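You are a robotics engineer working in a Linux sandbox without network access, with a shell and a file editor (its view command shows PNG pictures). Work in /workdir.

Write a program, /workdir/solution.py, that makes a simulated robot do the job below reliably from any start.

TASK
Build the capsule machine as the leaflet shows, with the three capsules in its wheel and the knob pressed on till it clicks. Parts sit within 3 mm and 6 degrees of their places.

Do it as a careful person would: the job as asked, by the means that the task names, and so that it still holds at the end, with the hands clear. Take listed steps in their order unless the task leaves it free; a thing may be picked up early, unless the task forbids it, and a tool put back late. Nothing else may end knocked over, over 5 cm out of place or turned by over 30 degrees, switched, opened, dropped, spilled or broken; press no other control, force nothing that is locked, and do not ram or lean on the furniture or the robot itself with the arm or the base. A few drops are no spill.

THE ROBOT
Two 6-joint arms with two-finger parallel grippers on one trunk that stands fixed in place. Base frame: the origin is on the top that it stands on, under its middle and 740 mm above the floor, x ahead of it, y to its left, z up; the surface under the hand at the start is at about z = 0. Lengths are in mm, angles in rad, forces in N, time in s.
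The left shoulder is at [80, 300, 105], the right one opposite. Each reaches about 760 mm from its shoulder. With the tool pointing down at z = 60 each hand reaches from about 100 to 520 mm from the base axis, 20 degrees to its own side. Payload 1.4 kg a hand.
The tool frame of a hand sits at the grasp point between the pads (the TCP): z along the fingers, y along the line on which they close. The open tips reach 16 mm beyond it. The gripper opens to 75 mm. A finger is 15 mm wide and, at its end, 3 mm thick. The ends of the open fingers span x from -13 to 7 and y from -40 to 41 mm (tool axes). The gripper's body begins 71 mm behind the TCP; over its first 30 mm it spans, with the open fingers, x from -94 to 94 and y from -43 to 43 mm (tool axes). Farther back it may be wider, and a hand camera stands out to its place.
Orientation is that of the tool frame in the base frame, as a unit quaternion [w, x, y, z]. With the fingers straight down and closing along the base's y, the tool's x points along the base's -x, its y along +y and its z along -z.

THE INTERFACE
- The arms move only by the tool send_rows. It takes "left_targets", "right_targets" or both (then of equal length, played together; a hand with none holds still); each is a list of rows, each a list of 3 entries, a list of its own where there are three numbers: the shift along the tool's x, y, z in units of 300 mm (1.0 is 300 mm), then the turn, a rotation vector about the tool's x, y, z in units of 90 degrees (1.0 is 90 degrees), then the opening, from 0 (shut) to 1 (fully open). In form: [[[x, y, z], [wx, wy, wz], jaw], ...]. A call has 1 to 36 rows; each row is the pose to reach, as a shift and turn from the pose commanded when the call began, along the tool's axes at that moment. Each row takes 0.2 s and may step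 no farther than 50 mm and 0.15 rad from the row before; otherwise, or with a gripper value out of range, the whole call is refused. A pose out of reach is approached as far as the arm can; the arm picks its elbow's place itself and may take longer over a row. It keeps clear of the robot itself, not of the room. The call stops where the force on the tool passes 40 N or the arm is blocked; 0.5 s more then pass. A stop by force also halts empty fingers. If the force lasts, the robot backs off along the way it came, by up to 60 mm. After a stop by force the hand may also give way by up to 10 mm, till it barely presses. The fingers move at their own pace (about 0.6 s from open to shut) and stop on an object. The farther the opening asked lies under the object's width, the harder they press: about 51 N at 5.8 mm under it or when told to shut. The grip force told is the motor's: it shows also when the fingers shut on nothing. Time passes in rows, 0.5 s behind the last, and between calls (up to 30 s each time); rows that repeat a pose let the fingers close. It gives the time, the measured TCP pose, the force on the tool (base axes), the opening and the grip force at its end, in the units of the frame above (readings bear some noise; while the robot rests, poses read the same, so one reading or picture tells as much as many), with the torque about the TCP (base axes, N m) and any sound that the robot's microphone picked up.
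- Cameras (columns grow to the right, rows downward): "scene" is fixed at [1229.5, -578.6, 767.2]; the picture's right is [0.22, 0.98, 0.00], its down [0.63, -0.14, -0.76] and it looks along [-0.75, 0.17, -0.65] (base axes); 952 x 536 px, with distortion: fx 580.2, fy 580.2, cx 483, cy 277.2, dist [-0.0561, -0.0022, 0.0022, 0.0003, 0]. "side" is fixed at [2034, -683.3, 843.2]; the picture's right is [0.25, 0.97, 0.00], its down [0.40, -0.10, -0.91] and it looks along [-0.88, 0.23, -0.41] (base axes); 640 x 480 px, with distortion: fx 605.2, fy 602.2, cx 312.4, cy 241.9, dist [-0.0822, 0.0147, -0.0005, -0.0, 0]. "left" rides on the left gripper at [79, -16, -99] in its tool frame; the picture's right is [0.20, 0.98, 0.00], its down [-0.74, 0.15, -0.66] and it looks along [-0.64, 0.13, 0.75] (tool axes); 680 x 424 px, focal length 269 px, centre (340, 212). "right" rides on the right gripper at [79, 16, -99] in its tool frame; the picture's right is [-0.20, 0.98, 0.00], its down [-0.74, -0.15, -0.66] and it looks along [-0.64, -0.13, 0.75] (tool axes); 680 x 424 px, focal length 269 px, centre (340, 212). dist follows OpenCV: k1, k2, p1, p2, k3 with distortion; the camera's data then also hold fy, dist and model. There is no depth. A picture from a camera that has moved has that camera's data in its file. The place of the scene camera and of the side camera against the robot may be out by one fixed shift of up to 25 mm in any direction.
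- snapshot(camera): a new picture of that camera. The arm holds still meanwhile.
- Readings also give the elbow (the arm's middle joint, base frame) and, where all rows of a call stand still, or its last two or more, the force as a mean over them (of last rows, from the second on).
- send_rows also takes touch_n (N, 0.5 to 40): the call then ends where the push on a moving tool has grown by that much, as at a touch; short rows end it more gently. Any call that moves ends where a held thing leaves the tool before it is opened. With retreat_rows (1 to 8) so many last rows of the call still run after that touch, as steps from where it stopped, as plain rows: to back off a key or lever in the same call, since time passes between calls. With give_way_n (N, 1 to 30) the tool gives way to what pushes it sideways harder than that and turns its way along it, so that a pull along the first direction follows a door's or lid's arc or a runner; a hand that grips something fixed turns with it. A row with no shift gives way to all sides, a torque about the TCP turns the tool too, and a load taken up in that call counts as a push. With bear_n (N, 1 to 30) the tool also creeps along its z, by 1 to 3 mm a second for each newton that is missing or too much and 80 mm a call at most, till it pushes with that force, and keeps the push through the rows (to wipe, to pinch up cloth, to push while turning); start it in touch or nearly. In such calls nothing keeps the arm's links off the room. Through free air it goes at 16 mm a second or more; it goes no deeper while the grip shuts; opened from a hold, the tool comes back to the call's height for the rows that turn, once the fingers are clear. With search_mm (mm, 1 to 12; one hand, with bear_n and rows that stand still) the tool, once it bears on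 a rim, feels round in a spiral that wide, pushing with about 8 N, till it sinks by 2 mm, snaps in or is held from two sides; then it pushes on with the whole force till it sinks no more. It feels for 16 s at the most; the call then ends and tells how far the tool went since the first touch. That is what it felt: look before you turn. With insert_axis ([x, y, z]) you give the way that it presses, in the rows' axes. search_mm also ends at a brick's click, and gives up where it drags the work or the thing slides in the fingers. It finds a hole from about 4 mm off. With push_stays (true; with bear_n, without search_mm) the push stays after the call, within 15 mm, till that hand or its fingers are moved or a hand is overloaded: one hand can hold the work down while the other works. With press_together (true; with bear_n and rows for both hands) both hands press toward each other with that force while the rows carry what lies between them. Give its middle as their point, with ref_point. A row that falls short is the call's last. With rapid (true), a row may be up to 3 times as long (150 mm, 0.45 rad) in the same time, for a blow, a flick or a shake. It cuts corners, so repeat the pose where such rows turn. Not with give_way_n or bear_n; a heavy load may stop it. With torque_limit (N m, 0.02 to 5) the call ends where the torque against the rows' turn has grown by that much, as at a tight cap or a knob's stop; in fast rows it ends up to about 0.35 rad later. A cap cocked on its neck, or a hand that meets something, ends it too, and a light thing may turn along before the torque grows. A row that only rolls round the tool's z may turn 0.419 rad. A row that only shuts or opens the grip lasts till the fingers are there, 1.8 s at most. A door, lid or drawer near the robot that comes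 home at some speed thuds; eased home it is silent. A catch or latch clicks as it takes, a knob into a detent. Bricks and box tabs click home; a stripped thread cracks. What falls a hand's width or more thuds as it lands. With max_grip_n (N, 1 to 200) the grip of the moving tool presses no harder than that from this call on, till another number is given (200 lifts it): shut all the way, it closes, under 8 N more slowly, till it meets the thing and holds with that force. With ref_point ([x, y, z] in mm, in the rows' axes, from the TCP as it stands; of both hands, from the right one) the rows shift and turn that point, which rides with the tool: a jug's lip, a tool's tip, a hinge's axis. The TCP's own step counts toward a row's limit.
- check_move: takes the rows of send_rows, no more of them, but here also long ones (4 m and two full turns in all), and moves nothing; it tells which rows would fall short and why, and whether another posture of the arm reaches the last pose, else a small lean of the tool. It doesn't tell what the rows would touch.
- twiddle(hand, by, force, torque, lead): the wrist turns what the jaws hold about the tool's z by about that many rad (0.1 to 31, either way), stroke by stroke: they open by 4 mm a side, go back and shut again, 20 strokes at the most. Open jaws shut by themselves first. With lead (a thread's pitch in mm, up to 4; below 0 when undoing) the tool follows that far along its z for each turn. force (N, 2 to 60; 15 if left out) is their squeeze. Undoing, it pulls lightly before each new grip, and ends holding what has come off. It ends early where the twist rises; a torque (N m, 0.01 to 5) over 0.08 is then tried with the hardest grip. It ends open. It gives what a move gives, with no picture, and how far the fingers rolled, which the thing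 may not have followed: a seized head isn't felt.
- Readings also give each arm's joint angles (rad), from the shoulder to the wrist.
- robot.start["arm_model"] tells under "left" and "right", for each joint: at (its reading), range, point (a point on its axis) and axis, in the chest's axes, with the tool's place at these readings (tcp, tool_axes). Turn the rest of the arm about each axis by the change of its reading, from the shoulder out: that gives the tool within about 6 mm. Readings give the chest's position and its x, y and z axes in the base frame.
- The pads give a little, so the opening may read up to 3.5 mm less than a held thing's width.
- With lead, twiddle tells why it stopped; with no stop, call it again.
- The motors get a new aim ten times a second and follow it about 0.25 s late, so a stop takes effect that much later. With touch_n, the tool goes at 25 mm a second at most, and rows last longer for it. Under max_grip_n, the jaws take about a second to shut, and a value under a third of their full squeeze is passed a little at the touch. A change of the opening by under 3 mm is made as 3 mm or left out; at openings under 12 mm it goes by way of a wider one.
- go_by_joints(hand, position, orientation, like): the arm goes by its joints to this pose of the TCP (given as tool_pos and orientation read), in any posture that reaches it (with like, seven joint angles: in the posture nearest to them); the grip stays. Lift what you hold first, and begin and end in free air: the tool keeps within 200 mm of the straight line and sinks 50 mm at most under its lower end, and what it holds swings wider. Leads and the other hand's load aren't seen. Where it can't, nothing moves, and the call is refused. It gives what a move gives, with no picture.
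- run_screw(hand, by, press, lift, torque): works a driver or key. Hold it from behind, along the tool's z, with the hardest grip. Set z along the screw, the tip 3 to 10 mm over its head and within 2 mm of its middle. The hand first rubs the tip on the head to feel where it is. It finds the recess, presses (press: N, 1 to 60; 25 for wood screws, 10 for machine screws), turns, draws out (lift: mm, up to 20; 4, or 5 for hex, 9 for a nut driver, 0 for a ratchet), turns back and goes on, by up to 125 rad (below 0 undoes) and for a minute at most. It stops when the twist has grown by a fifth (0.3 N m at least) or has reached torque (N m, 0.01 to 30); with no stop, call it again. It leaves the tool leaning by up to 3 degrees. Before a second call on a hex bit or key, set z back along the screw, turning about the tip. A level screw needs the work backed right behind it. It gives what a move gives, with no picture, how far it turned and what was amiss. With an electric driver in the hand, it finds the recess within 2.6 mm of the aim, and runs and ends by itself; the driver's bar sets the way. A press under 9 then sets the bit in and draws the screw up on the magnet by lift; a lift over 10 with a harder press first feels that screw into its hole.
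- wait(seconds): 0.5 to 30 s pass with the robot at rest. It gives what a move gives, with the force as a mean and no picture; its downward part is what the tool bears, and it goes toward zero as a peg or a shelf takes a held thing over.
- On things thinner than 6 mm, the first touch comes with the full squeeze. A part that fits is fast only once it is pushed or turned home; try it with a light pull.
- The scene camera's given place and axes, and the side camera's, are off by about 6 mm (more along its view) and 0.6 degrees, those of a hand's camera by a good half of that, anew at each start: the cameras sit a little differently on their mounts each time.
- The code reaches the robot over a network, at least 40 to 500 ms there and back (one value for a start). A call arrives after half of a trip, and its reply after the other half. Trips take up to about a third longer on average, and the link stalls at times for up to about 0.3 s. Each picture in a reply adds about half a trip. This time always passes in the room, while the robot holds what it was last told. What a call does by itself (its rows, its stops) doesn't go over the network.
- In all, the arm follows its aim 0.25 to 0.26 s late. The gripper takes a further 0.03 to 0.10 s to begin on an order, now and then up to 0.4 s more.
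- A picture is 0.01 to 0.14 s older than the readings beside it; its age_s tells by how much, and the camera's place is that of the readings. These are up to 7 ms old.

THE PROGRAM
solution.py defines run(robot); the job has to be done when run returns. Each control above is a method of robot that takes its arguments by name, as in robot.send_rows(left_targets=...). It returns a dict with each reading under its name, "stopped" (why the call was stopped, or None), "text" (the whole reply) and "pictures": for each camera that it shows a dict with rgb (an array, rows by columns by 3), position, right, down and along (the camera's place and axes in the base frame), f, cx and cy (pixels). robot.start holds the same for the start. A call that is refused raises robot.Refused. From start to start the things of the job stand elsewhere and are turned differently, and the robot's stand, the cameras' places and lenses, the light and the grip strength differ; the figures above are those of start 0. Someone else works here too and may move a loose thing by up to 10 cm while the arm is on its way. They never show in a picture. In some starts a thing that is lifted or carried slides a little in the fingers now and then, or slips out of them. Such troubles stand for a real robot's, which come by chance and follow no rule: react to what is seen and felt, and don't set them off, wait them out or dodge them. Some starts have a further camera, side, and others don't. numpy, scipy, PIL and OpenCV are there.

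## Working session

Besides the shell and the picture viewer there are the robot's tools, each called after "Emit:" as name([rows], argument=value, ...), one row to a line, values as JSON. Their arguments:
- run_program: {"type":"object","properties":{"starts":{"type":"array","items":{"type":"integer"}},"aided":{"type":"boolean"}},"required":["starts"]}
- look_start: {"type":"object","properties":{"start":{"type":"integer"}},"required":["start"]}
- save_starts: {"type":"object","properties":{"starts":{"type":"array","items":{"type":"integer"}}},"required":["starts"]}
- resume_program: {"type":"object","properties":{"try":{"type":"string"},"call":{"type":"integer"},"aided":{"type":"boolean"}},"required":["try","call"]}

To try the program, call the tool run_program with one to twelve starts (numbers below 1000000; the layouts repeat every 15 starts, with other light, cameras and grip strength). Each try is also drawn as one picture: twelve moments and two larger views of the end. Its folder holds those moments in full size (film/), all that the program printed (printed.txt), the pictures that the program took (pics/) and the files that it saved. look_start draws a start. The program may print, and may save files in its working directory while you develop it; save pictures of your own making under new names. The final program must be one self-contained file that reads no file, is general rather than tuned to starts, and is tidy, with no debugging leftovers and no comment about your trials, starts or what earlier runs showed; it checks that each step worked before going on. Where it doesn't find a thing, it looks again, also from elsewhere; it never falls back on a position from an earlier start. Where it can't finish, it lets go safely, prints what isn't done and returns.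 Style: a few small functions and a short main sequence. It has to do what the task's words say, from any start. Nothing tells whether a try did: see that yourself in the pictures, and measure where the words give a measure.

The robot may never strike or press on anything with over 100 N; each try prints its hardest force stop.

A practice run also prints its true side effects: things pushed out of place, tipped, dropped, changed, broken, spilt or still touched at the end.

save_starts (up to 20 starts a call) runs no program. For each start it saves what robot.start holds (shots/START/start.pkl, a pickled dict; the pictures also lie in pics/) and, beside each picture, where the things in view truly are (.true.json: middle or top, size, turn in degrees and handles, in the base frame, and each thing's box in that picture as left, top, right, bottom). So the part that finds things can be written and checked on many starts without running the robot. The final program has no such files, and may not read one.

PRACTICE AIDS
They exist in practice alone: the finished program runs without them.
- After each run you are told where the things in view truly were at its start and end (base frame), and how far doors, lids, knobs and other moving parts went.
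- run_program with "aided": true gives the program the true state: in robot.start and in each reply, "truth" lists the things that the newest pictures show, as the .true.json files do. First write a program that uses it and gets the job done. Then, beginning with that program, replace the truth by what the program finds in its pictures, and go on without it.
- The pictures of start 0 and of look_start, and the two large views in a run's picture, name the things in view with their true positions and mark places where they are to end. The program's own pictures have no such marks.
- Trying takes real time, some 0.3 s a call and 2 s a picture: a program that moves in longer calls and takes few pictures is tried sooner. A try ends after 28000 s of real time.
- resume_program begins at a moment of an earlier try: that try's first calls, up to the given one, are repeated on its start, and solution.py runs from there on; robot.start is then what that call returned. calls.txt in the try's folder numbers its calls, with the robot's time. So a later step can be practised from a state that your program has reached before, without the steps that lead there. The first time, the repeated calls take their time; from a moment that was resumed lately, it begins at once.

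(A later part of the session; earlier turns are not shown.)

```bash
cd /workdir && cat dev/src/a_math.py dev/src/b_shapes.py dev/src/c_belief.py dev/src/d_arm.py
```

```text
"""Builds the capsule machine of the leaflet.

Every part has a shape model that is fitted to the edges in the pictures. One Kalman filter joins
these fits and learns the errors of the arms and cameras. The right arm does the work and the left
one holds its camera beside it. Lengths are in mm, angles in rad, forces in N.
"""
import contextlib
import functools
import itertools
import re
from collections import namedtuple

import cv2
import numpy as np
from numpy.linalg import inv, norm
from scipy.spatial import ConvexHull
from scipy.optimize import linear_sum_assignment
from scipy.spatial.distance import cdist
from scipy.spatial.transform import Rotation

cv2.setNumThreads(1)
RANDOM = np.random.default_rng(0)
X, Y, Z = np.eye(3)
DEG = np.pi / 180
QUARTERS = np.arange(4) * np.pi / 2
CORNERS = [(-1, -1), (1, -1), (1, 1), (-1, 1)]


class Trouble(Exception):
    """A step did not go as planned."""


# ---------------------------------------------------------------- rigid motions

def pose(shift=(0, 0, 0), turn=(0, 0, 0)):
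    """4 x 4 poses from shifts and rotation vectors, one or many."""
    shift, turn = np.asarray(shift, float), np.asarray(turn, float)
    T = np.zeros(np.broadcast_shapes(shift.shape, turn.shape)[:-1] + (4, 4))
    T[..., :3, :3] = Rotation.from_rotvec(turn.reshape(-1, 3)).as_matrix().reshape(turn.shape + (3,))
    T[..., :3, 3] = shift
    T[..., 3, 3] = 1
    return T


def about(axis, angle, shift=(0, 0, 0)):
    return pose(shift, np.multiply.outer(angle, axis))


def up(height):
    return pose(np.multiply.outer(height, Z))


def twist(T):
    """Shift and rotation vector of poses, as rows of six."""
    turn = Rotation.from_matrix(T[..., :3, :3].reshape(-1, 3, 3)).as_rotvec()
    return np.concatenate([T[..., :3, 3], turn.reshape(T.shape[:-2] + (3,))], -1)


def untwist(v):
    return pose(v[..., :3], v[..., 3:])


def adjoint(T):
    A = np.zeros((6, 6))
    A[:3, :3] = A[3:, 3:] = T[:3, :3]
    A[:3, 3:] = np.cross(T[:3, 3], T[:3, :3].T).T
    return A


def carry(T, points):
    return points @ np.swapaxes(T[..., :3, :3], -1, -2) + T[..., None, :3, 3]


def unit(v):
    return v / np.maximum(norm(v, axis=-1, keepdims=True), 1e-9)


def spread(shift, turn):
    """Standard deviations of a twist."""
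    return np.r_[np.broadcast_to(shift, 3), np.broadcast_to(turn, 3) * DEG]


def mesh(*axes):
    return np.stack(np.meshgrid(*axes, indexing='ij'), -1).reshape(-1, len(axes)).astype(float)


def evolve(cost, guesses, sigma, rounds, size, enough=-np.inf):
    """Random search for the lowest cost, from a few first guesses."""
    costs = cost(guesses)
    for scale in np.geomspace(1, 0.12, rounds):
        if costs.min() < enough:
            break
        best = np.argsort(costs)[:size // 8]
        steps = RANDOM.normal(size=(size,) + guesses.shape[1:]) * sigma * scale
        fresh = guesses[RANDOM.choice(best, size)] + steps * (RANDOM.random(steps.shape) < 0.6)
        guesses, costs = np.concatenate([guesses[best], fresh]), np.r_[costs[best], cost(fresh)]
    return guesses[costs.argmin()]


# ---------------------------------------------------------------- shapes

def box(x0, x1, y0, y1, z0, z1):
    return mesh((x0, x1), (y0, y1), (z0, z1))


def lathe(profile, x=0, y=0, sides=24):
    angles = np.arange(sides) * 2 * np.pi / sides
    return np.array([[x + r * np.cos(a), y + r * np.sin(a), z] for r, z in profile for a in angles])


def square(profile, x=0, y=0):
    return np.array([[x + a * r, y + b * r, z] for r, z in profile for a, b in CORNERS], float)


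def prism(x0, x1, outline):
    return np.array([[x, y, z] for x in (x0, x1) for y, z in outline], float)


class Solid:
    """A convex piece of one colour, less its convex cuts."""

    def __init__(self, colour, corners, *cuts):
        self.colour, self.corners = colour, corners
        self.hulls = [ConvexHull(points) for points in (corners, *cuts)]
        self.planes = [h.equations[np.unique(h.equations.round(4) + 0.0, axis=0, return_index=True)[1]]
                       for h in self.hulls]
        self.middle, self.half = (corners.min(0) + corners.max(0)) / 2, np.ptp(corners, axis=0) / 2
        self.round = len(corners) > 30

    def edges(self):
        """Rows of point, direction, both face normals and length, along all edges."""
        for hull in self.hulls:
            normals = hull.equations[:, :3]
            for face, k in np.ndindex(len(normals), 3):
                other = hull.neighbors[face, k]
                if other > face and normals[face] @ normals[other] < 0.99995:
                    a, b = hull.points[np.delete(hull.simplices[face], k)]
                    n = max(1, int(norm(b - a) / 1.5))
                    rest = np.r_[unit(b - a), normals[face], normals[other], norm(b - a) / n]
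                    yield np.c_[a + np.outer(np.arange(n) + 0.5, b - a) / n, np.tile(rest, (n, 1))]

    def cast(self, origin, rays):
        """Distance along each ray to the surface, and the normal there."""
        spans, rows = [], np.arange(len(rays))
        for planes in self.planes:
            slope = rays @ planes[:, :3].T + 1e-9
            t = -(planes[:, :3] @ origin + planes[:, 3]) / slope
            enter, leave = np.where(slope < 0, t, -1e9), np.where(slope < 0, 1e9, t)
            i, j = enter.argmax(1), leave.argmin(1)
            spans.append((enter[rows, i], leave[rows, j], planes[i, :3], planes[j, :3]))
        near, far, normal, _ = spans[0]
        for enter, leave, _, inner in spans[1:]:
            cut = (enter <= near) & (near < leave)
            near[cut], normal[cut] = leave[cut], -inner[cut]
        return np.where((0 < near) & (near < far), near, np.inf), normal

    def filling(self):
        points = mesh(*[np.linspace(-h, h, 2 + int(h / 13)) for h in self.half])
        if self.round:
            points[:, :2] /= np.maximum(norm(points[:, :2], axis=1, keepdims=True) / self.half[0], 1)
        return points + self.middle

    def distance(self, points):
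        d = np.abs(points - self.middle.astype(np.float32))
        height = d[:, 2] - self.half[2]
        if self.round:
            side = np.hypot(d[:, 0], d[:, 1]) - self.half[0]
        else:
            x, y = d[:, 0] - self.half[0], d[:, 1] - self.half[1]
            side = np.where((x > 0) & (y > 0), np.hypot(x, y), np.maximum(x, y))
        return np.where((side > 0) & (height > 0), np.hypot(side, height), np.maximum(side, height))


class Shape:
    def __init__(self, *solids, obstacle=None):
        self.solids = [Solid(*solid) for solid in solids]
        self.blocks = [Solid(None, corners) for corners in obstacle] if obstacle else self.solids
        self.rims = [np.vstack(list(solid.edges())) for solid in self.solids]
        self.edges = np.vstack(self.rims)
        self.bounds = Solid(None, box(*np.ravel([[min(s.corners[:, k].min() for s in self.solids),
                                                  max(s.corners[:, k].max() for s in self.solids)]
                                                 for k in range(3)])))
        self.colour = self.solids[0].colour
        self.height = self.bounds.corners[:, 2].max()
        self.radius = norm(self.bounds.half)
        self.skin = np.vstack([block.filling() for block in self.blocks])


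PEG, POCKET, WALL_TOP, PEG_TOP, FLOOR_TOP, TRAY_TOP = 68, 34, 72, 108, 10, 6
DECK_TOP = WALL_TOP + 8
POST_TOP = DECK_TOP + 84
SLOTS = (-75, -25, 25, 75)


def housing_shape():
    walls = [box(s * 79, s * 63.6, -79, 79, 2, WALL_TOP) for s in (-1, 1)]
    walls += [box(s * 79, s * 26.2, -79, -71.3, 2, WALL_TOP) for s in (-1, 1)]
    walls += [box(-79, 79, 71, 79, 2, WALL_TOP), box(-79, 79, -79, 79, 2, FLOOR_TOP)]
    pegs = [square([(3.9, WALL_TOP), (3.9, 104.5), (2.4, PEG_TOP)], a * PEG, b * PEG) for a, b in CORNERS]
    tray = ('teal', box(-34, 34, -139, -79, 2, 11.8), box(-28, 28, -133.5, -82, TRAY_TOP, 11.81))
    return Shape(*[('teal', w) for w in walls], tray, *[(None, p) for p in pegs])


def plate_holes(outline, thickness):
    return [outline([(4.7, -1), (4.7, thickness + 0.01)], a * PEG, b * PEG) for a, b in CORNERS]


def post_shape():
    corner = np.array([[x, y, z] for gap, z in ((2.4, 0), (2.4, 81.3), (3.6, 84))
                       for x in (gap, 11) for y in (gap, 11)])
    pin = lathe([(3.5, 84), (3.5, 91.4), (1.9, 94)], sides=16)
    grooves = [('shade', carry(about(Z, a), box(-10.9, 10.9, -2.3, 2.3, 0, 81))) for a in QUARTERS[:2]]
    return Shape(('ivory', square([(6.3, 0), (6.3, 84)])), *[('ivory', carry(about(Z, a), corner)) for a in QUARTERS],
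                 ('ivory', pin), *grooves, obstacle=[square([(11, 0), (11, 84)]), pin])


def wheel_shape():
    rim = (lathe([(55.3, 0), (55.3, 21)], sides=40), lathe([(52, -1), (52, 21.01)], sides=40))
    spokes = [carry(about(Z, a + np.pi / 4), box(-53, 53, -1.7, 1.7, 0, 21)) for a in QUARTERS[:2]]
    hub, shaft = lathe([(16, 0), (16, 25)]), lathe([(7.9, 25), (7.9, 115), (5.7, 118)])
    return Shape(('purple', *rim), *[('purple', s) for s in (*spokes, hub, shaft)],
                 obstacle=[rim[0], hub, shaft])


def ramp_shape():
    sides = [prism(s * 22, s * 19.2, [(-34, 0), (-34, 25.4), (34, 39.5), (34, 0)]) for s in (-1, 1)]
    floor = [prism(-22, 22, [(y, 0), (y, z), (-13, 15.5), (-13, 0)]) for y, z in ((-34, 7.4), (34, 23.3))]
    return Shape(*[('orange', s) for s in sides + floor])


def cup_shape():
    walls = [box(s * 27, s * 24.2, -24, 24, 0, 28) for s in (-1, 1)]
    walls += [box(-27, 27, -24, -21.2, 0, 28), box(-27, 27, 21.2, 24, 0, 9), box(-27, 27, -24, 24, 0, 2.5)]
    return Shape(*[('yellow', w) for w in walls])


def finger_shape(side):
    levels = [(6.5, -5.2, 14.5, 3.1), (9.8, -24.4, -12.4, 4.9), (14.1, -52.1, -58.2, 19.7), (14, -94, -68, 19.7)]
    return Shape(*[('dark', np.array([[x, side * y, z] for x0, x1, z, t in levels[i:i + 2]
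                                      for x in (x0, x1) for y in (0, t)])) for i in range(3)])


def leaflet_shape():
    face = prism(-210, 210, [(0, 0), (150, 261), (151, 260.5), (1, 0)])
    steps = [box(-214, 214, 152 * k, 300 - 135 * k, 0, 264 * k + 22) for k in np.arange(12) / 12]
    return Shape(('snow', face), obstacle=steps)


SHAPES = dict(
    housing=housing_shape(), cup=cup_shape(), ramp=ramp_shape(), wheel=wheel_shape(), post=post_shape(),
    deck=Shape(('blue', box(-79, 79, -79, 79, 0, 8), box(-18.8, 18.8, -52.4, -15.5, -1, 8.01), *plate_holes(square, 8)),
               ('blue', lathe([(11.7, 8), (11.7, 25.5), (11, 28)]))),
    lid=Shape(('yellow', box(-79, 79, -79, 79, 0, 7), lathe([(8.9, -1), (8.9, 7.01)]), *plate_holes(lathe, 7)),
              ('yellow', lathe([(15.8, 7), (15.8, 17)]), lathe([(8.9, 6), (8.9, 17.01)]))),
    knob=Shape(('red', lathe([(19.3, 0), (19.3, 18.7), (16.6, 21.7)]))),
    capsule=Shape(('white', lathe([(16 * np.sin(a), 15 - 16 * np.cos(a)) for a in np.linspace(0.35, 3, 12)]))),
    pane=Shape(('glass', box(-61, 61, -1.5, 1.5, 0, 83))),
    rack=Shape(('board', box(-75, 75, -92, 92, 0, 22.5), *[box(-63, 63, y - 2.6, y + 2.6, 10, 22.51) for y in SLOTS])),
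    leaflet=leaflet_shape(),
    mast=Shape((None, lathe([(50, 0), (50, 40)])), (None, lathe([(45, 40), (28, 70), (24, 100)])),
               *[(None, lathe([(26, z), (26, z + 50)], 24 - 0.38 * z)) for z in range(100, 650, 50)]),
    foot=Shape((None, box(-37, 37, -102, 102, -105, -83)), (None, lathe([(45, -105), (45, -15)]))),
    palm=Shape(('dark', box(-94, 14, -58, 58, -100, -67))))
FINGERS = [finger_shape(1), finger_shape(-1)]


# ---------------------------------------------------------------- what is known, and how well

class Belief:
    """The joint covariance of the errors of all frames."""

    def __init__(self):
        self.cov, self.frames = np.zeros((0, 0)), []

    def enrol(self, frame, size):
        n = len(self.cov)
        self.cov = np.pad(self.cov, (0, size))
        self.frames.append(frame)
        return slice(n, n + size)

    def doubt(self, a, b):
        """Covariance of the pose of b as seen from a, in the axes of b."""
        H = b.jacobian_from(a)
        return H @ self.cov @ H.T

    def observe(self, a, b, seen, information, pull):
        """Take in that b lies at `seen` from a; `pull` is the gradient that is left at that pose."""
        soften = inv(np.eye(6) + information @ np.diag(spread(0.25, 0.15) ** 2))
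        information, pull, moved = soften @ information, soften @ pull, np.zeros(len(self.cov))
        for _ in range(2):
            H = b.jacobian_from(a)
            gain = self.cov @ H.T @ inv(np.eye(6) + information @ H @ self.cov @ H.T)
            step = gain @ (information @ (twist(inv(b.seen_from(a)) @ seen) + H @ moved) + pull) - moved
            for frame in self.frames:
                frame.correct(step[frame.slot])
            moved += step
        self.cov -= gain @ information @ (H @ self.cov)
        self.cov = (self.cov + self.cov.T) / 2


class Frame:
    """An uncertain pose, relative to a parent frame or to the table."""

    def __init__(self, belief, parent=None, local=np.eye(4), sigma=np.zeros(6)):
        self.belief, self.slot = belief, belief.enrol(self, len(sigma))
        self.put(parent, local, sigma)

    def put(self, parent, local, sigma):
        self.parent, self.local = parent, local
        self.belief.cov[self.slot] = self.belief.cov[:, self.slot] = 0
        self.loosen(sigma)

    def loosen(self, sigma):
        self.belief.cov[self.slot, self.slot] += np.diag(sigma ** 2)

    def attach(self, parent):
        """Change the parent, keeping the pose and all that is known about it."""
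        H, cov = self.jacobian_from(parent), self.belief.cov
        self.parent, self.local = parent, self.seen_from(parent)
        cov[self.slot] = H @ cov
        cov[:, self.slot] = cov @ H.T

    def correct(self, step):
        self.local = self.local @ untwist(step)

    @property
    def world(self):
        return self.parent.world @ self.local if self.parent else self.local

    def seen_from(self, other):
        return inv(other.world) @ self.world if other else self.world

    def basis(self):
        return np.eye(6)

    def jacobian_from(self, other):
        J = np.zeros((6, len(self.belief.cov)))
        if self.parent:
            J = adjoint(inv(self.local)) @ self.parent.jacobian_from(None)
        J[:, self.slot] += self.basis()
        return J - adjoint(other.seen_from(self)) @ other.jacobian_from(None) if other else J


class Body(Frame):
    def __init__(self, belief, kind, shape=None):
        super().__init__(belief)
        self.kind, self.shape = kind, shape or SHAPES[kind]
        self.found, self.fallen, self.lost_at, self.seat, self.fetches = False, False, None, None, 0
        self.tried = []
        self.free = np.array([1] * 3 + [kind != 'capsule'] * 2 + [kind not in ('capsule', 'knob')])

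    @property
    def known(self):
        return self.found and getattr(self.parent, 'known', True)

    def turn(self, motion):
        """Move the body's axes by a known amount, such as one of its symmetries."""
        A, cov = adjoint(inv(motion)), self.belief.cov
        self.local, cov[self.slot] = self.local @ motion, A @ cov[self.slot]
        cov[:, self.slot] = cov[:, self.slot] @ A.T

    def jiggle(self, shift, turn):
        """Allow for small motions between the pads; a pane stays in their plane."""
        self.loosen(spread(shift, turn) * ([1, 0.25] * 3 if self.kind == 'pane' else self.free))

    def leeway(self, T, shift, turn):
        """How far the body can be off when it rests near T; once it has fallen it may lie askew."""
        level = spread([shift, shift, 4 * self.fallen], [6 * self.fallen] * 2 + [turn]).reshape(2, 3)
        return self.free * np.sqrt(level ** 2 @ T[:3, :3] ** 2).ravel()

    def rest(self, T, shift, turn):
        """Take the body to rest on the table near T."""
        self.fallen &= bool(T[2, 2] < 0.997 or T[2, 3] > 4)
        if not self.fallen:
            T = about(Z, np.arctan2(T[1, 0], T[0, 0]), T[:3, 3] * [1, 1, 0])
        self.put(None, T, self.leeway(T, shift, turn))
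        self.found = True

    def lose(self):
        self.found, self.fallen, self.lost_at = False, self.kind != 'rack', self.world[:3, 3] * [1, 1, 0]


# ---------------------------------------------------------------- the arms

LOW = np.array([-2.583, -1.536, 0.52, -1.536, -1.536, -2.059])
HIGH = np.array([2.583, 2.059, 3.054, 1.5, 1.536, 2.059])
JOINT_AXES = np.array([Z, Y, Y, Y, X, Z])
JOINT_SHIFTS = np.array([(0, 0, 0), (20, 0, 0), (0, 0, 264), (-60, 0, 245), (0, 0, 74), (0, 0, 0)])
TO_TCP = pose((44, 0, 166.2))
MASSES = [(1.24, (0, 0, 132)), (0.85, (-30, 0, 122)), (0.46, (0, 0, 37)), (0.35, (0, 0, 10)), (0.6, (5, 0, 65))]
STIFFNESS = np.array([80, 80, 80, 10, 10, 10]) * 1000.0
JOINT_DOUBT = np.array([[1.7] * 6, [0, 0.15, 0.15, 1, 1, 1], [0.2, 0.15, 0.15, 0.3, 0.3, 0.4]]) * DEG
DEAD_BAND = np.array([0.04, 0.04, 0.05, 0.1, 0.1, 0.15]) * DEG


def chain(q):
    """Poses of the six links and of the TCP, from the foot of the arm."""
    links = [pose(JOINT_SHIFTS[j], q[..., j, None] * JOINT_AXES[j]) for j in range(6)] + [TO_TCP]
    return np.stack(list(itertools.accumulate(links, np.matmul)), -3)


def chain_angles(T):
    """Joint angles that bring the TCP to T; out of reach, the elbow comes out below its range."""
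    wrist = T[..., :3, 3] - T[..., :3, :3] @ TO_TCP[:3, 3]
    heading = np.arctan2(wrist[..., 1], wrist[..., 0])
    M = about(Z, -heading) @ T
    pitch = (np.arctan2(M[..., 0, 2], M[..., 2, 2]) + 1) % (2 * np.pi) - 1
    out = np.hypot(wrist[..., 0], wrist[..., 1]) - 20 - 74 * np.sin(pitch)
    rise = wrist[..., 2] - 74 * np.cos(pitch)
    fore = np.hypot(60, 245)
    bend = np.arccos(np.clip((out ** 2 + rise ** 2 - 264 ** 2 - fore ** 2) / (2 * 264 * fore), -1, 1))
    shoulder = np.arctan2(out, rise) - np.arctan2(fore * np.sin(bend), 264 + fore * np.cos(bend))
    elbow = bend + np.arctan2(60, 245)
    return np.stack([heading, shoulder, elbow, pitch - shoulder - elbow,
                     -np.arcsin(np.clip(M[..., 1, 2], -1, 1)), np.arctan2(M[..., 1, 0], M[..., 1, 1])], -1)


def joint_torques(links, point, force):
    """Torques (N mm) that a force at a point puts on the joints."""
    axes = np.einsum('...jik,jk->...ji', links[..., :6, :3, :3], JOINT_AXES)
    return (np.cross(point[..., None, :] - links[..., :6, :3, 3], force) * axes).sum(-1)


def weight_torques(q):
    """Torques (N m) of the arm's own weight."""
    links, total = chain(q), 0
    for j, (mass, middle) in enumerate(MASSES, 1):
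        point = links[..., j, :3, :] @ np.r_[middle, 1]
        total = total + joint_torques(links, point, -9.81e-3 * mass * Z) * (np.arange(6) <= j)
    return total


def slack(q):
    """How far the joints are from the ends of their ranges."""
    return np.minimum(q - LOW, HIGH - q).min(-1)


def balls(a, b, radius, count):
    return np.c_[np.linspace(a, b, count), np.full(count, radius)]


LINK_BALLS = [
    balls((0, 0, -60), (10, 0, 0), 45, 2),
    np.vstack([balls((0, 0, 50), (0, 0, 210), 36, 5), balls((0, -15, 264), (0, 15, 264), 42, 2)]),
    np.vstack([balls((-55, 0, 35), (-60, 0, 200), 34, 5), balls((-60, -12, 245), (-60, 12, 245), 38, 2)]),
    np.vstack([balls((-85, 0, 74), (-50, 0, 74), 35, 2), balls((-45, 0, 30), (-45, 0, 30), 36, 1)]),
    balls((0, 0, -5), (0, 0, 40), 37, 2)]
PALM_BALLS = np.vstack([np.c_[mesh(np.linspace(-82, 2, 5), (-32, -11, 11, 32), [-85]), np.full(20, 17)],
                        balls((-10, 0, -132), (60, 11, -108), 9, 6), balls((81, 15, -102), (81, 15, -102), 17, 1)])
FINGER_BALLS = np.vstack([balls((x0 - t, t, z), (x1 + t, t, z), t, n) for x0, x1, z, t, n in (
    (6.5, -6, 14, 1.6, 3), (7.5, -11, 6, 2, 3), (9, -17, -2, 2.5, 4), (10, -25, -12, 3, 4), (11, -32, -23, 4.5, 4),
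    (12, -40, -35, 6.5, 4), (14, -52, -50, 9, 4), (15, -94, -70, 10, 6))])
LINKS = sum(map(len, LINK_BALLS))
ENVELOPE = np.array([[-77, 47, -67, 26], [-77, -47, -67, 26], [-10, 39, -34, 33], [-10, -39, -34, 33], [84, 17, -110, 21]])
TRUNK = np.vstack([balls((0, 0, 0), (0, 0, 30), 57, 2), balls((-5, 0, 100), (-195, 0, 600), 22, 18)] + [
    part for y in (-300, 300) for part in (balls((48, y, 0), (48, y, 71), 74, 3), balls((60, y, 110), (60, y, 135), 40, 2))])


def hand_balls(opening, side):
    finger = FINGER_BALLS + [0, opening / 2, 0, 0]
    return np.vstack([PALM_BALLS * [1, side, 1, 1], finger, finger * [1, -1, 1, 1]])


class Arm(Frame):
    """The flange as the joints place it. Its state is the error of the joints' readings: a fixed part,
    a part that grows with the load, and a part that changes as the joints move."""

    def __init__(self, belief, hand):
        self.hand, self.side = hand, 1 if hand == 'right' else -1
        self.home = pose((60, -300 * self.side, 105))
        self.foot = Frame(belief, None, self.home, spread([7, 7, 3], 0.5))
        super().__init__(belief, self.foot, sigma=JOINT_DOUBT.ravel())
        self.tool = Frame(belief, self, sigma=spread(3, 1))
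        self.eye = Frame(belief, self.tool)
        self.fingers = [Body(belief, 'finger', shape) for shape in FINGERS]
        self.errors, self.q, self.held = np.zeros((3, 6)), np.zeros(6), None
        self.command, self.jaw, self.claims = None, 75, []
        self.way, self.sag, self.extra = np.zeros((3, 6))
        self.band = np.array([0.3, 0.15, 0.85, 0.8, 0.55, 0.5]) * DEG

    def read(self, reply):
        angles, s = reply[self.hand + '_joint angles'], self.side
        q = np.array([s * angles[0], angles[1], angles[3], angles[4], s * (angles[5] - np.pi / 2), s * angles[6]])
        self.forget(np.exp(-np.abs(q - self.q) / 0.25 - norm(q - self.q) / 1.5))
        self.q, self.load = q, weight_torques(q)
        self.opening, self.force = reply[self.hand + '_opening'], np.array(reply[self.hand + '_ft_force'])
        self.correct(np.zeros(18))
        for finger, side in zip(self.fingers, (1, -1)):
            finger.parent, finger.local = self.tool, pose(side * self.opening / 2 * Y)

    def forget(self, keep):
        rows, cov = slice(self.slot.stop - 6, self.slot.stop), self.belief.cov
        self.errors[2] *= keep
        cov[rows] *= np.reshape(keep, (-1, 1))
        cov[:, rows] *= keep
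        cov[rows, rows] += np.diag((1 - keep ** 2) * JOINT_DOUBT[2] ** 2)

    def error(self, load):
        return self.errors[0] + self.errors[1] * load + self.errors[2]

    def correct(self, step):
        self.errors += step.reshape(3, 6)
        self.link_poses = chain(self.q + self.error(self.load))
        self.local = self.link_poses[6]

    def basis(self):
        links = inv(self.local) @ self.link_poses[:6]
        axes = np.einsum('jik,jk->ji', links[:, :3, :3], JOINT_AXES)
        J = np.c_[np.cross(links[:, :3, 3], axes), axes].T
        return np.c_[J, J * self.load, J]

    def friction(self, q):
        """How far each joint's command must lead to move it."""
        return self.band + np.abs(weight_torques(q)) * [0, 0.135 * DEG, 0, 0, 0, 0]

    def commands(self, path, push):
        """Commands that take the joints along a path, in spite of sag, friction, the load and a downward push."""
        at, commands = self.q, []
        caution = 0.25 * (np.abs(path[-1] - at).max() < 0.06)
        for q, friction in zip(path, self.friction(path)):
            moves = np.abs(q - at) > DEAD_BAND
            way = np.where(moves, np.sign(q - at), self.way)
            self.extra = np.where(way == self.way, self.extra, -caution * way * friction)
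            self.way, at = way, np.where(moves, q, at)
            commands.append(q + self.sag + way * friction + self.extra)
        links = chain(path)
        point = (links[:, 6] @ (self.held.local if self.held else np.eye(4)))[:, :3, 3]
        force = np.multiply.outer((PINCHES[self.held.kind].weight if self.held else 0) - push, Z)
        return np.clip(commands + joint_torques(links, point, force) / STIFFNESS, LOW - 0.03, HIGH + 0.035)

    def learn(self, start, goal):
        """Draw the lesson from how far a free move has missed its goal."""
        miss = np.clip(goal - self.q, -1.5 * DEG, 1.5 * DEG)
        moved = np.abs(self.q - start) > DEAD_BAND / 2
        lasting = 0.15 * moved * (self.extra + miss)
        self.extra += miss - 2 * lasting + 0.12 * self.way * self.friction(goal) * ~moved * (miss * self.way > DEAD_BAND)
        self.sag = np.clip(self.sag + lasting, -2 * DEG, 2 * DEG)
        self.band = np.clip(self.band + lasting * self.way, -0.3 * DEG, 2 * DEG)

    def links(self, q):
        """Where the links and the tool truly are at these readings."""
        links = self.foot.local @ chain(q + self.error(weight_torques(q)))
        links[..., 6, :, :] = links[..., 6, :, :] @ self.tool.local
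        return links

    def solve(self, T):
        """The readings at which the tool truly is at T."""
        q = chain_angles(inv(self.foot.local) @ T @ inv(self.tool.local))
        return np.where(q[..., 2:3] > 0.25, q - self.error(weight_torques(q - self.errors[0])), -9)

    def trunk_gap(self, q):
        """The gap between the hand and the robot's body, as the robot's own safeguard reckons it."""
        centres = carry(self.home @ chain(q)[..., 6, :, :], ENVELOPE[:, :3] * [1, self.side, 1])
        return (norm(centres[..., None, :] - TRUNK[:, :3], axis=-1) - ENVELOPE[:, 3:] - TRUNK[:, 3]).min((-1, -2))

    def outline(self, links=None, opening=None, load=None):
        """Balls (centres, radii) that cover the links, the hand and its load, in this order."""
        links = self.links(self.q) if links is None else links
        hand = hand_balls(self.opening if opening is None else opening, self.side)
        if load:
            hand = np.vstack([hand, np.pad(carry(load.local, load.shape.skin), ((0, 0), (0, 1)))])
        sets = LINK_BALLS + [hand]
        centres = [carry(links[..., j, :, :], part[:, :3]) for j, part in zip((0, 1, 2, 3, 4, 6), sets)]
        return np.concatenate(centres, -2), np.vstack(sets)[:, 3]
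```

```bash
cd /workdir && du -sh runs/036_start204/* | sort -h | tail -5; for d in runs/036_* runs/035_* runs/034_* runs/033_* runs/037_start207; do [ "$d" = runs/036_start208 ] && continue; rm -rf $d/c*.pkl $d/pics; done; du -sh runs /workdir; cat dev/src/g_plan.py dev/src/h_design.py
```

```text
652K	runs/036_start204/c873.pkl
652K	runs/036_start204/c948.pkl
1.3M	runs/036_start204/film.png
3.0M	runs/036_start204/film
167M	runs/036_start204/pics
1.8G	runs
261M	/workdir


# ---------------------------------------------------------------- keeping clear

FAR = 40
PARK = dict(right=np.array([-0.8, -0.3, 1.0, 1.2, 0, 0]), left=np.array([0.2, -0.3, 1.3, 1.2, 0, 0]))


def gaps(points, radii, things, far=FAR):
    """The gap between each ball and the nearest of the things, up to `far`."""
    gap, radii = np.full(len(points), far, np.float32), np.broadcast_to(radii, len(points))
    for shape, T in things:
        corners = carry(T, shape.bounds.corners)
        near = np.arange(len(points))
        for k in (2, 0, 1):
            off = np.abs(points[near, k] - corners[:, k].mean()) - radii[near]
            near = near[off < np.ptp(corners[:, k]) / 2 + far]
        local = carry(inv(T).astype(np.float32), points[near])
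        gap[near] = np.minimum(gap[near], np.min([b.distance(local) for b in shape.blocks], 0) - radii[near])
    return gap


def elbow_room(count):
    """For an arm's balls: the further room that the robot keeps between its elbow and the other arm."""
    return 45 * (np.abs(np.arange(count) - 8.5) < 2)


def clearance(scene, arm, q, opening=None, skip=(), load=None, floor=0, far=FAR):
    """The least gap between the arm at these readings, with its load, and all else; a skipped arm counts as parked."""
    links = arm.links(q.reshape(-1, 6))
    centres, radii = arm.outline(links, opening, load)
    radii = radii + np.select([np.arange(len(radii)) < n for n in (LINKS, LINKS + len(PALM_BALLS))], [8, 3])
    upper = carry(inv(links[:, 1]), centres[:, LINKS:]) - 132 * Z
    upper[..., 2] = np.maximum(np.abs(upper[..., 2]) - 132, 0)
    least = np.minimum((norm(upper, axis=2) - radii[LINKS:]).min(1) - 40,
                       (centres[:, LINKS:, 2] - radii[LINKS:]).min(1) - floor)
    centres, radii = centres[:, 4:], radii[4:]
    points, sizes = centres.reshape(-1, 3).astype(np.float32), np.tile(radii, len(links)).astype(np.float32)
    feet = [(SHAPES['foot'], a.foot.local) for a in scene.arms.values()]
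    gap = gaps(points, sizes, scene.obstacles(arm.held, *skip) + feet, far)
    gap = np.minimum(gap, (points - TABLE[:3, 3]) @ TABLE[:3, 1] - WALL - sizes)
    other, sizes = scene.other(arm), sizes + np.tile(elbow_room(len(radii) + 4)[4:], len(links))
    for posture in [PARK[other.hand]] if other in skip else [other.q, *other.claims]:
        others, reach = other.outline(other.links(posture))
        reach = reach + elbow_room(len(reach))
        near = np.nonzero(((points > others.min(0) - 170) & (points < others.max(0) + 170)).all(1))[0]
        gap[near] = np.minimum(gap[near], (cdist(points[near], others[::2]) - reach[::2]).min(1) - sizes[near] - 15)
    return np.minimum(np.minimum(least, gap.reshape(len(links), -1).min(1)).reshape(q.shape[:-1]), arm.trunk_gap(q) + 2)


def way_out(scene, arm):
    """A short straight way, as steep as can be, on which the hand gets clear without coming nearer to anything."""
    ways, lengths = unit(RANDOM.normal(0, 1, (150, 3)) + Z), np.arange(0, 90, 6)
    q = arm.solve(pose(ways[:, None] * lengths[:, None]) @ arm.tool.world)
    gap = clearance(scene, arm, q, skip=[scene.other(arm)], load=arm.held)
    free = np.cumprod((slack(q) > min(0.03, slack(arm.q) - 0.005)) & (gap > min(gap[0, 0] - 1, 3)), axis=1) > 0
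    worth = np.minimum(gap, 20) + 60 * np.minimum(slack(q), 0.1) + 4 * ways[:, 2:] - 0.03 * lengths
    k, end = np.unravel_index(np.where(free, worth, -np.inf).argmax(), worth.shape)
    return q[k, :end + 1]


def curve(start, bends, goal, count):
    """Points along cubic curves, one for each pair of control points."""
    t = np.linspace(0, 1, count)[:, None]
    return ((1 - t) ** 3 * start + 3 * t * (1 - t) ** 2 * bends[..., :1, :]
            + 3 * t ** 2 * (1 - t) * bends[..., 1:, :] + t ** 3 * goal)


def route(scene, arm, goal):
    """Joint angles along a way to the goal that stays clear of everything."""
    def gap(q):
        return clearance(scene, arm, q, load=arm.held, floor=scene.unseen_height(), far=32 + doubt)

    def shortfall(path):
        tips = chain(path)[..., 6, :3, 3]
        away = norm(tips - np.moveaxis(tips[:, [0, -1], None], 1, 0), axis=3)
        wanted = np.minimum((ends + away * np.where(ends < 0, 0.8, 0.4)).min(0), 30 + doubt)
        needed = np.minimum(ends - 2 + away * np.where(ends < 0, 0.4, 0.15), 10 + np.minimum(0.15 * away, doubt)).min(0)
        gaps_along = gap(path)
        beyond = np.maximum(np.minimum(0.05, slack(path[:, [0, -1]]).min()) - slack(path), 0) * 300
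        return np.maximum(wanted - gaps_along, 0) + beyond, np.maximum(needed - gaps_along, 0) + beyond

    def cost(bends):
        path = curve(arm.q, bends, goal, 26)
        tight, hit = shortfall(path)
        length = norm(np.diff(path, axis=1) * [1.5, 1.5, 1.2, 0.7, 0.6, 0.4], axis=2).sum(1)
        heights = chain(path)[..., 6, 2, 3]
        lofty = np.maximum(heights - np.linspace(heights[:, 0], heights[:, -1], 26, axis=1), 0).mean(1)
        return (tight.max(1) + 2 * tight.mean(1) + 5 * hit.max(1) + 4 * (length - norm(goal - arm.q))
                + lofty / (8 if arm.held else 30))

    doubt = scene.doubt(arm)
    ends = gap(np.array([arm.q, goal]))[:, None, None]
    straight = np.linspace(arm.q, goal, 4)[None, 1:3]
    for wide in (0.3, 0.6, 1):
        raised = straight - RANDOM.exponential(wide, (16, 2, 6)) * [0, 0.7, 0.5, 0.3, 0, 0]
        bends = straight if cost(straight)[0] < 4 else np.vstack([straight, raised])
        path = curve(arm.q, evolve(cost, bends, wide, int(6 + 14 * wide), 20, enough=9), goal, 80)
        if shortfall(path[None])[1].max() < 1:
            return path
    raise Trouble(f'no clear way for the {arm.hand} arm')


def viewpoint(scene, arm, target, distance, rise, heading=None):
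    """Joint angles at which the arm's camera sees the target from about this distance and elevation."""
    yaw, tip, roll, far, nod = RANDOM.uniform(-1, 1, (5, 6000))
    eyes = (about(Z, yaw * np.pi, target) @ about(Y, np.pi / 2 + rise + 0.6 * tip) @ about(Z, roll * np.pi)
            @ up(-distance * 1.8 ** far) @ about(X, 0.15 * nod - 0.3))
    q = arm.solve(eyes @ inv(arm.eye.local))
    cost = np.abs(far) + 0.7 * np.abs(tip) + 0.1 * norm(q - arm.q, axis=1) + 0.3 * np.abs(q[:, 4])
    if heading is not None:
        cost += 1 - np.cos(yaw * np.pi - heading)
    best = np.argsort(cost + 100 * (slack(q) < 0.1))[:min(300, (slack(q) >= 0.1).sum())]
    if len(best):
        doubt = scene.doubt(arm)
        gap = clearance(scene, arm, q[best], load=arm.held, floor=scene.unseen_height(), far=FAR + doubt) - doubt
        centres, radii = scene.other(arm).outline()
        sight = np.linspace(eyes[best, :3, 3], target, 12)[:-3].reshape(-1, 3)
        hidden = (cdist(sight, centres) < radii + 15).any(1).reshape(-1, len(best)).any(0)
        k = (cost[best] + hidden + (FAR - gap) / 25 + 100 * (gap < 20)).argmin()
        if gap[k] >= 20:
            return q[best[k]]
    raise Trouble(f'no place to look from for the {arm.hand} arm')


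# ---------------------------------------------------------------- grips

ALL_ROUND = np.arange(24) * 15 * DEG
Pinch = namedtuple('Pinch', 'xs zs pad yaws width opening force weight', defaults=[200, 0.3])
PINCHES = dict(
    cup=Pinch([0], [21], 8, QUARTERS[1::2], 54, 73, 25),
    ramp=Pinch([0], [20], 6, QUARTERS[1::2], 44, 64),
    deck=Pinch([0], [19], 6, ALL_ROUND, 23.4, 50, weight=1.7),
    wheel=Pinch([0], [104, 90], 0, ALL_ROUND, 15.8, 45, weight=0.6),
    capsule=Pinch([0], [14.5], 9, ALL_ROUND, 32, 56, 20),
    post=Pinch([0], [57, 70, 45, 33, 21], 9, mesh(QUARTERS, np.radians([0, 30, 45, 60])).sum(1), 22, 44),
    pane=Pinch([0, -20, 20, -40, 40], [66, 54, 42, 30], 0, QUARTERS[::2], 3, 22),
    lid=Pinch([0], [14], 8.5, ALL_ROUND, 31.6, 54, weight=1.9),
    knob=Pinch([0], [13], 8, ALL_ROUND, 38.4, 62))
Seat = namedtuple('Seat', 'kind frame place entry home drops detour leans', defaults=[1.8, (0,), 0, (0,)])
Plan = namedtuple('Plan', 'merit arm body grip seat goal')


def symmetries(kind):
    return about(Z, np.arange(0, 360, PERIOD.get(kind, 360) or 15) * DEG)


def bulge(kind, grip):
    """How much wider a thing is in this grip than across its flats; a post may be held by its corners."""
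    return (kind == 'post') * PINCHES[kind].width * (np.abs(grip[..., :2, 1]).sum(-1) - 1)


@functools.cache
def grips(kind):
    """Poses of the tool that can hold a thing, in the thing's frame, and their merits."""
    pinch = PINCHES[kind]
    x, z, yaw, tilt = mesh(pinch.xs, pinch.zs, pinch.yaws, np.arange(-88, 89, 8) * DEG).T
    raised = 2 * np.abs(np.sin(2 * tilt)) * (kind == 'lid')
    tools = about(Z, yaw, np.c_[x, 0 * x, z + raised]) @ about(Y, np.pi - tilt) @ up(-pinch.pad)
    hand = hand_balls(pinch.opening, 1)
    points = carry(tools, hand[:, :3]).reshape(-1, 3)
    gap = gaps(points, np.tile(hand[:, 3] + 6 * (hand[:, 2] < -60), len(tools)), [(SHAPES[kind], np.eye(4))])
    free = gap.reshape(len(tools), -1).min(1) > 0
    return tools[free], -(3 * tilt ** 2 + 0.04 * np.abs(pinch.zs[0] - z) + 0.08 * np.abs(x) + bulge(kind, tools))[free]


def stand_off(shape, T, grip):
    """How far the open hand must rise from a grip to be clear above a thing that lies at T."""
    return carry(T, shape.bounds.corners)[:, 2].max() - (T @ grip)[..., 2, 3] + 28


def ease(scene, arm, body, tools, rise, opening, sway=np.eye(4)):
    """How freely the arm holds a thing at these poses of the tool and rises from them; -inf if it cannot."""
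    flat = tools.reshape(-1, 4, 4)
    _, first, back = np.unique(flat.reshape(-1, 16).round(2) + 0.0, axis=0, return_index=True, return_inverse=True)
    heights = np.outer(np.broadcast_to(rise, tools.shape[:-2]).ravel()[first], [0, 0.4, 1, 1]) + [0, 0, 0, 40]
    sways = np.array([np.eye(4), np.eye(4), sway, sway])
    q, higher = np.split(arm.solve(sways @ up(heights) @ flat[first, None]), [3], axis=1)
    room, gap = slack(q).min(1), np.zeros(len(q))
    able = (room > 0.02) & (slack(q[:, 0]) > 0.05)
    if able.any():
        gap[able] = clearance(scene, arm, q[able], opening, [body, scene.other(arm)], floor=-10).min(1)
    merit = 40 * np.minimum(room, 0.25) + 1.2 * np.minimum(gap, 14) - 2 * np.abs(q[:, 0, 4]) - 2 * (arm.side < 0)
    merit -= 12 * np.maximum(0.95 - q[..., 2].min(1), 0) + 1.5 * np.maximum(8 - gap, 0) + 150 * np.maximum(0.1 - room, 0)
    merit -= np.clip(2 - 30 * slack(higher[:, 0]), 0, 5)
    return np.where(gap > 2, merit, -np.inf)[back.ravel()].reshape(tools.shape[:-2])


def takes(scene, arm, body, T):
    """The merit of each grip for taking up a thing that lies at T; one that was tried there before counts less."""
    tools, merit = grips(body.kind)
    for tried in body.tried:
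        merit = merit - 10 * np.exp(-norm(twist(inv(tried) @ T @ tools) / spread(40, 30), axis=1) ** 2)
    return merit + ease(scene, arm, body, T @ tools, stand_off(body.shape, T, tools) - 10, PINCHES[body.kind].opening)


def entries(scene, arm, body, seat, tools, drops):
    """For each lean that a thing may have at a seat's mouth: the merit of lowering it to these poses of the tool."""
    mouth, rise = seat.frame.world @ seat.place @ up(seat.entry), np.maximum(seat.entry + 6 - drops, 24)
    return np.array([ease(scene, arm, body, tools, rise, PINCHES[body.kind].width + 8,
                          mouth @ about(X, lean * DEG) @ inv(mouth)) - 0.4 * abs(lean) for lean in seat.leans])


def puts(scene, arm, body, seat, tools):
    """For each grip: the merit of putting a thing on a seat, and the thing's pose there at which it is let go."""
    drops = np.array(seat.drops)[:, None]
    goals = seat.place @ up(drops) @ symmetries(body.kind)
    firm = (bulge(body.kind, tools) < 4) | (seat.frame is scene.table)
    merit = np.full((len(tools), *goals.shape[:2]), -np.inf)
    merit[firm] = entries(scene, arm, body, seat, seat.frame.world @ goals @ tools[firm, None, None], drops).max(0)
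    merit = (merit - 0.25 * drops).reshape(len(tools), -1)
    return merit.max(1), goals.reshape(-1, 4, 4)[merit.argmax(1)]


def best_plan(arm, body, seat, tools, take, put):
    k = (take + put[0]).argmax()
    return Plan(take[k] + put[0][k], arm, body, tools[k], seat, put[1][k])


def free_spots(scene, body):
    """Seats on which a thing can be put down for a while."""
    if body.kind == 'pane':
        taken = [pane.local[1, 3] for pane in scene.group(scene.rack)[1:]]
        return [Seat('pane', scene.rack, pose((0, y, 10)), 13, 6) for y in SLOTS if all(abs(y - t) > 20 for t in taken)]
    spots = carry(TABLE, mesh(np.arange(-430, 510, 25), np.arange(-120, 300 - body.shape.bounds.half[0], 25), [0]))
    spots = spots[norm(spots, axis=1) > 220]
    room = gaps(spots + 5 * Z, norm(body.shape.skin[:, :2], axis=1).max() + 8, scene.obstacles(body))
    handy = 520 if body.kind == 'wheel' else 400
    cost = np.abs(norm(spots - [60, -300, 0], axis=1) - handy) + 0.15 * norm(spots - body.world[:3, 3], axis=1)
    cost, seats = np.where(room > 0, cost - 4 * room, np.inf), []
    while len(seats) < 24 and np.isfinite(cost.min()):
        seats.append(spots[cost.argmin()])
        cost[norm(spots - seats[-1], axis=1) < 70] = np.inf
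    yaws = [0] if len(PINCHES[body.kind].yaws) > 4 else np.arange(0, PERIOD.get(body.kind, 360), 30) * DEG
    stances = [*about(Z, yaws), *(about(Z, QUARTERS) @ LYING_POST if body.fallen and body.kind == 'post' else [])]
    return [Seat(body.kind, scene.table, pose(spot) @ stance, 10, 12) for spot in seats for stance in stances]


def share_out(plans, bodies, seats):
    """One plan for each seat, with a different thing for each, so that none of them is poor."""
    table = [[max((p for p in plans if p.body is body and p.seat is seat), key=lambda p: p.merit) for seat in seats]
             for body in bodies]
    cost = [[np.exp(-max(plan.merit, -10) / 15) for plan in row] for row in table]
    return [table[i][j] for i, j in zip(*linear_sum_assignment(cost))]


def holds(scene, arm, body):
    """The grips in which an arm can have a thing, and their merits."""
    if arm.held is body:
        return inv(body.local)[None], np.full(1, 30)
    return grips(body.kind)[0], takes(scene, arm, body, body.world)


def plan_move(scene, bodies, seats):
    """The next move toward filling the seats: to the hardest of them, or to a spot for a new grip."""
    arms = scene.arms.values()
    held = [arm.held for arm in arms if arm.held]
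    onward = [(arm, seat, puts(scene, arm, bodies[0], seat, grips(seat.kind)[0])) for arm in arms for seat in seats]
    starts = [(arm, body, *holds(scene, arm, body)) for arm in arms for body in bodies if body is not scene.other(arm).held]
    plans = [best_plan(arm, body, seat, grip, take, puts(scene, arm, body, seat, grip) if body in held else put)
             for arm, body, grip, take in starts for same, seat, put in onward if same is arm]
    plans = [plan for plan in share_out(plans, bodies, seats) if plan.body in (held or bodies)]
    direct = min(plans, key=lambda p: (p.merit < 24, abs(p.merit - 24)))
    if direct.merit >= 24:
        return direct
    plans = [direct]
    arm, body, grip, take = max(starts, key=lambda start: start[3].max())
    for spot in free_spots(scene, body):
        if len(plans) > 6 and max(plan.merit for plan in plans) > 24:
            break
        first = best_plan(arm, body, spot, grip, take, puts(scene, arm, body, spot, grip))
        if first.merit > 0:
            again = {a: takes(scene, a, body, spot.frame.world @ spot.place) for a in arms}
            second = max((again[a] + put[0]).max() for a, _, put in onward)
            merit = min(first.merit, second - 10) + 0.1 * first.merit - 4
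            plans.append(first._replace(merit=merit * (0.5 if spot.frame is scene.rack else 1)))
    best = max(plans, key=lambda p: p.merit)
    if not np.isfinite(best.merit):
        body.found = body.parent is not None
        raise Trouble(f'no grip brings the {body.kind} to its place')
    return best


def plan_aside(scene, arm, body):
    """A move that puts a thing on a free spot."""
    tools, take = holds(scene, arm, body)
    plans = [best_plan(arm, body, spot, tools, take, puts(scene, arm, body, spot, tools)) for spot in free_spots(scene, body)]
    best = max(plans, key=lambda plan: min(plan.merit, take.max() + 15), default=None)
    if best is None or not np.isfinite(best.merit):
        raise Trouble(f'no place to set the {body.kind} down')
    return best


def handiness(scene, body):
    """How easy a loose thing will be to take once the steps before its own are done."""
    scene.foreseen = list(itertools.takewhile(lambda seat: seat.kind != body.kind, itertools.chain(*scene.steps)))
    merit = max(takes(scene, arm, body, body.world).max() for arm in scene.arms.values())
    scene.foreseen = []
    return merit


def drags(scene, arm, body, things):
    """Clear ways along the table that bring a thing nearer to the arm, as motions, and their merits."""
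    foot, spot = arm.foot.local[:3, 3] * [1, 1, 0], body.world[:3, 3] * [1, 1, 0]
    far, t = norm(spot - foot), np.linspace(0, 1, 14)
    ends = np.arange(430, min(far - 30, 610), 25)
    end, aside, bulge = mesh(ends, np.arange(-7, 8) * 0.06, np.arange(-2, 3) * 0.07).T[..., None]
    shifts = ((far - end) * t)[..., None] * unit(foot - spot)
    ways = about(Z, aside * t + bulge * np.sin(np.pi * t), foot) @ pose(shifts - foot)
    skin = carry(ways, carry(body.world, body.shape.skin))
    room = gaps(skin.reshape(-1, 3), 0, things).reshape(skin.shape[:3]).min(2)
    room = np.minimum(room, inside_table(carry(ways, spot[None])[..., 0, :]) - 35)
    merit = 0.4 * room[:, -1] - (0.1 * np.maximum(end - 480, 0) + 6 * np.abs(aside) + 20 * np.abs(bulge))[:, 0]
    clear = room[:, 1:].min(1) > 6
    return ways[clear], (merit + np.minimum(room.min(1), 15))[clear]


def plan_rake(scene, arm, wheel, body):
    """A grip on the wheel, and the poses through which one of its pockets draws a thing nearer."""
    tools, take = holds(scene, arm, wheel)
    things, sole, plans = scene.obstacles(wheel, body), wheel.shape.skin[wheel.shape.skin[:, 2] == 0], []
    ways, worth = drags(scene, arm, body, things)
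    covers = about(Z, ALL_ROUND, body.world[:3, 3] * [1, 1, 0]) @ pose((-POCKET, 0, 8 if body.kind == 'lid' else 11))
    for cover in covers if len(ways) else []:
        turned = cover @ symmetries('wheel')
        merit = (take + 60 * tools[:, 2, 2])[:, None] + ease(scene, arm, wheel, turned @ tools[:, None], 30, 16)
        k, j = np.unravel_index(merit.argmax(), merit.shape)
        if np.isfinite(merit[k, j]):
            paths = ways @ turned[j]
            q = arm.solve(paths @ tools[k])
            room = gaps(carry(paths, sole).reshape(-1, 3), 0, things).reshape(len(paths), -1).min(1)
            score = np.where((room > 3) & (slack(q).min(1) > 0.05), worth + np.minimum(room, 12), -np.inf)
            for i in np.argsort(-score)[:min(20, np.isfinite(score).sum())]:
                gap = clearance(scene, arm, q[i], 16, [wheel, body, scene.other(arm)], floor=-10).min()
                if gap > 3:
                    plans.append(Plan(merit[k, j] + score[i] + min(gap, 14), arm, wheel, tools[k], None, paths[i]))
    return max(plans, key=lambda plan: plan.merit, default=None)


# ---------------------------------------------------------------- the machine

def leaflet_steps(housing):
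    """The seats of the parts, step by step."""
    def seat(kind, x, y, z, entry, yaw=0, **ways):
        return Seat(kind, housing, about(Z, yaw * DEG, (x, y, z)), entry, **ways)

    sides = [(0, -PEG, 0), (PEG, 0, 90), (0, PEG, 0), (-PEG, 0, 90)]
    return [[seat('cup', 0, -107, TRAY_TOP, 7, detour=-12)],
            [seat('ramp', 0, -44.7, FLOOR_TOP, 14, detour=13)],
            [seat('deck', 0, 0, WALL_TOP, PEG_TOP - WALL_TOP)],
            [seat('wheel', 0, 0, DECK_TOP, 20)],
            [seat('capsule', x * POCKET, y * POCKET, DECK_TOP, 21, home=7, drops=(20, 30, 40))
             for x, y in ((0, 1), (-1, 0), (1, 0))],
            [seat('post', a * PEG, b * PEG, DECK_TOP, PEG_TOP - DECK_TOP) for a, b in CORNERS],
            [seat('pane', x, y, DECK_TOP, 84, yaw, home=12, drops=(0, 14, 28), leans=(0, 9, -9, 16, -16))
             for x, y, yaw in sides],
            [seat('lid', 0, 0, POST_TOP, 34)],
            [seat('knob', 0, 0, POST_TOP + 20, 19)]]


def empty_seats(scene):
    """The empty seats of the first step that is not done."""
    filled = [id(body.seat) for body in scene.bodies]
    return next(filter(None, ([seat for seat in step if id(seat) not in filled] for step in scene.steps)), [])
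```

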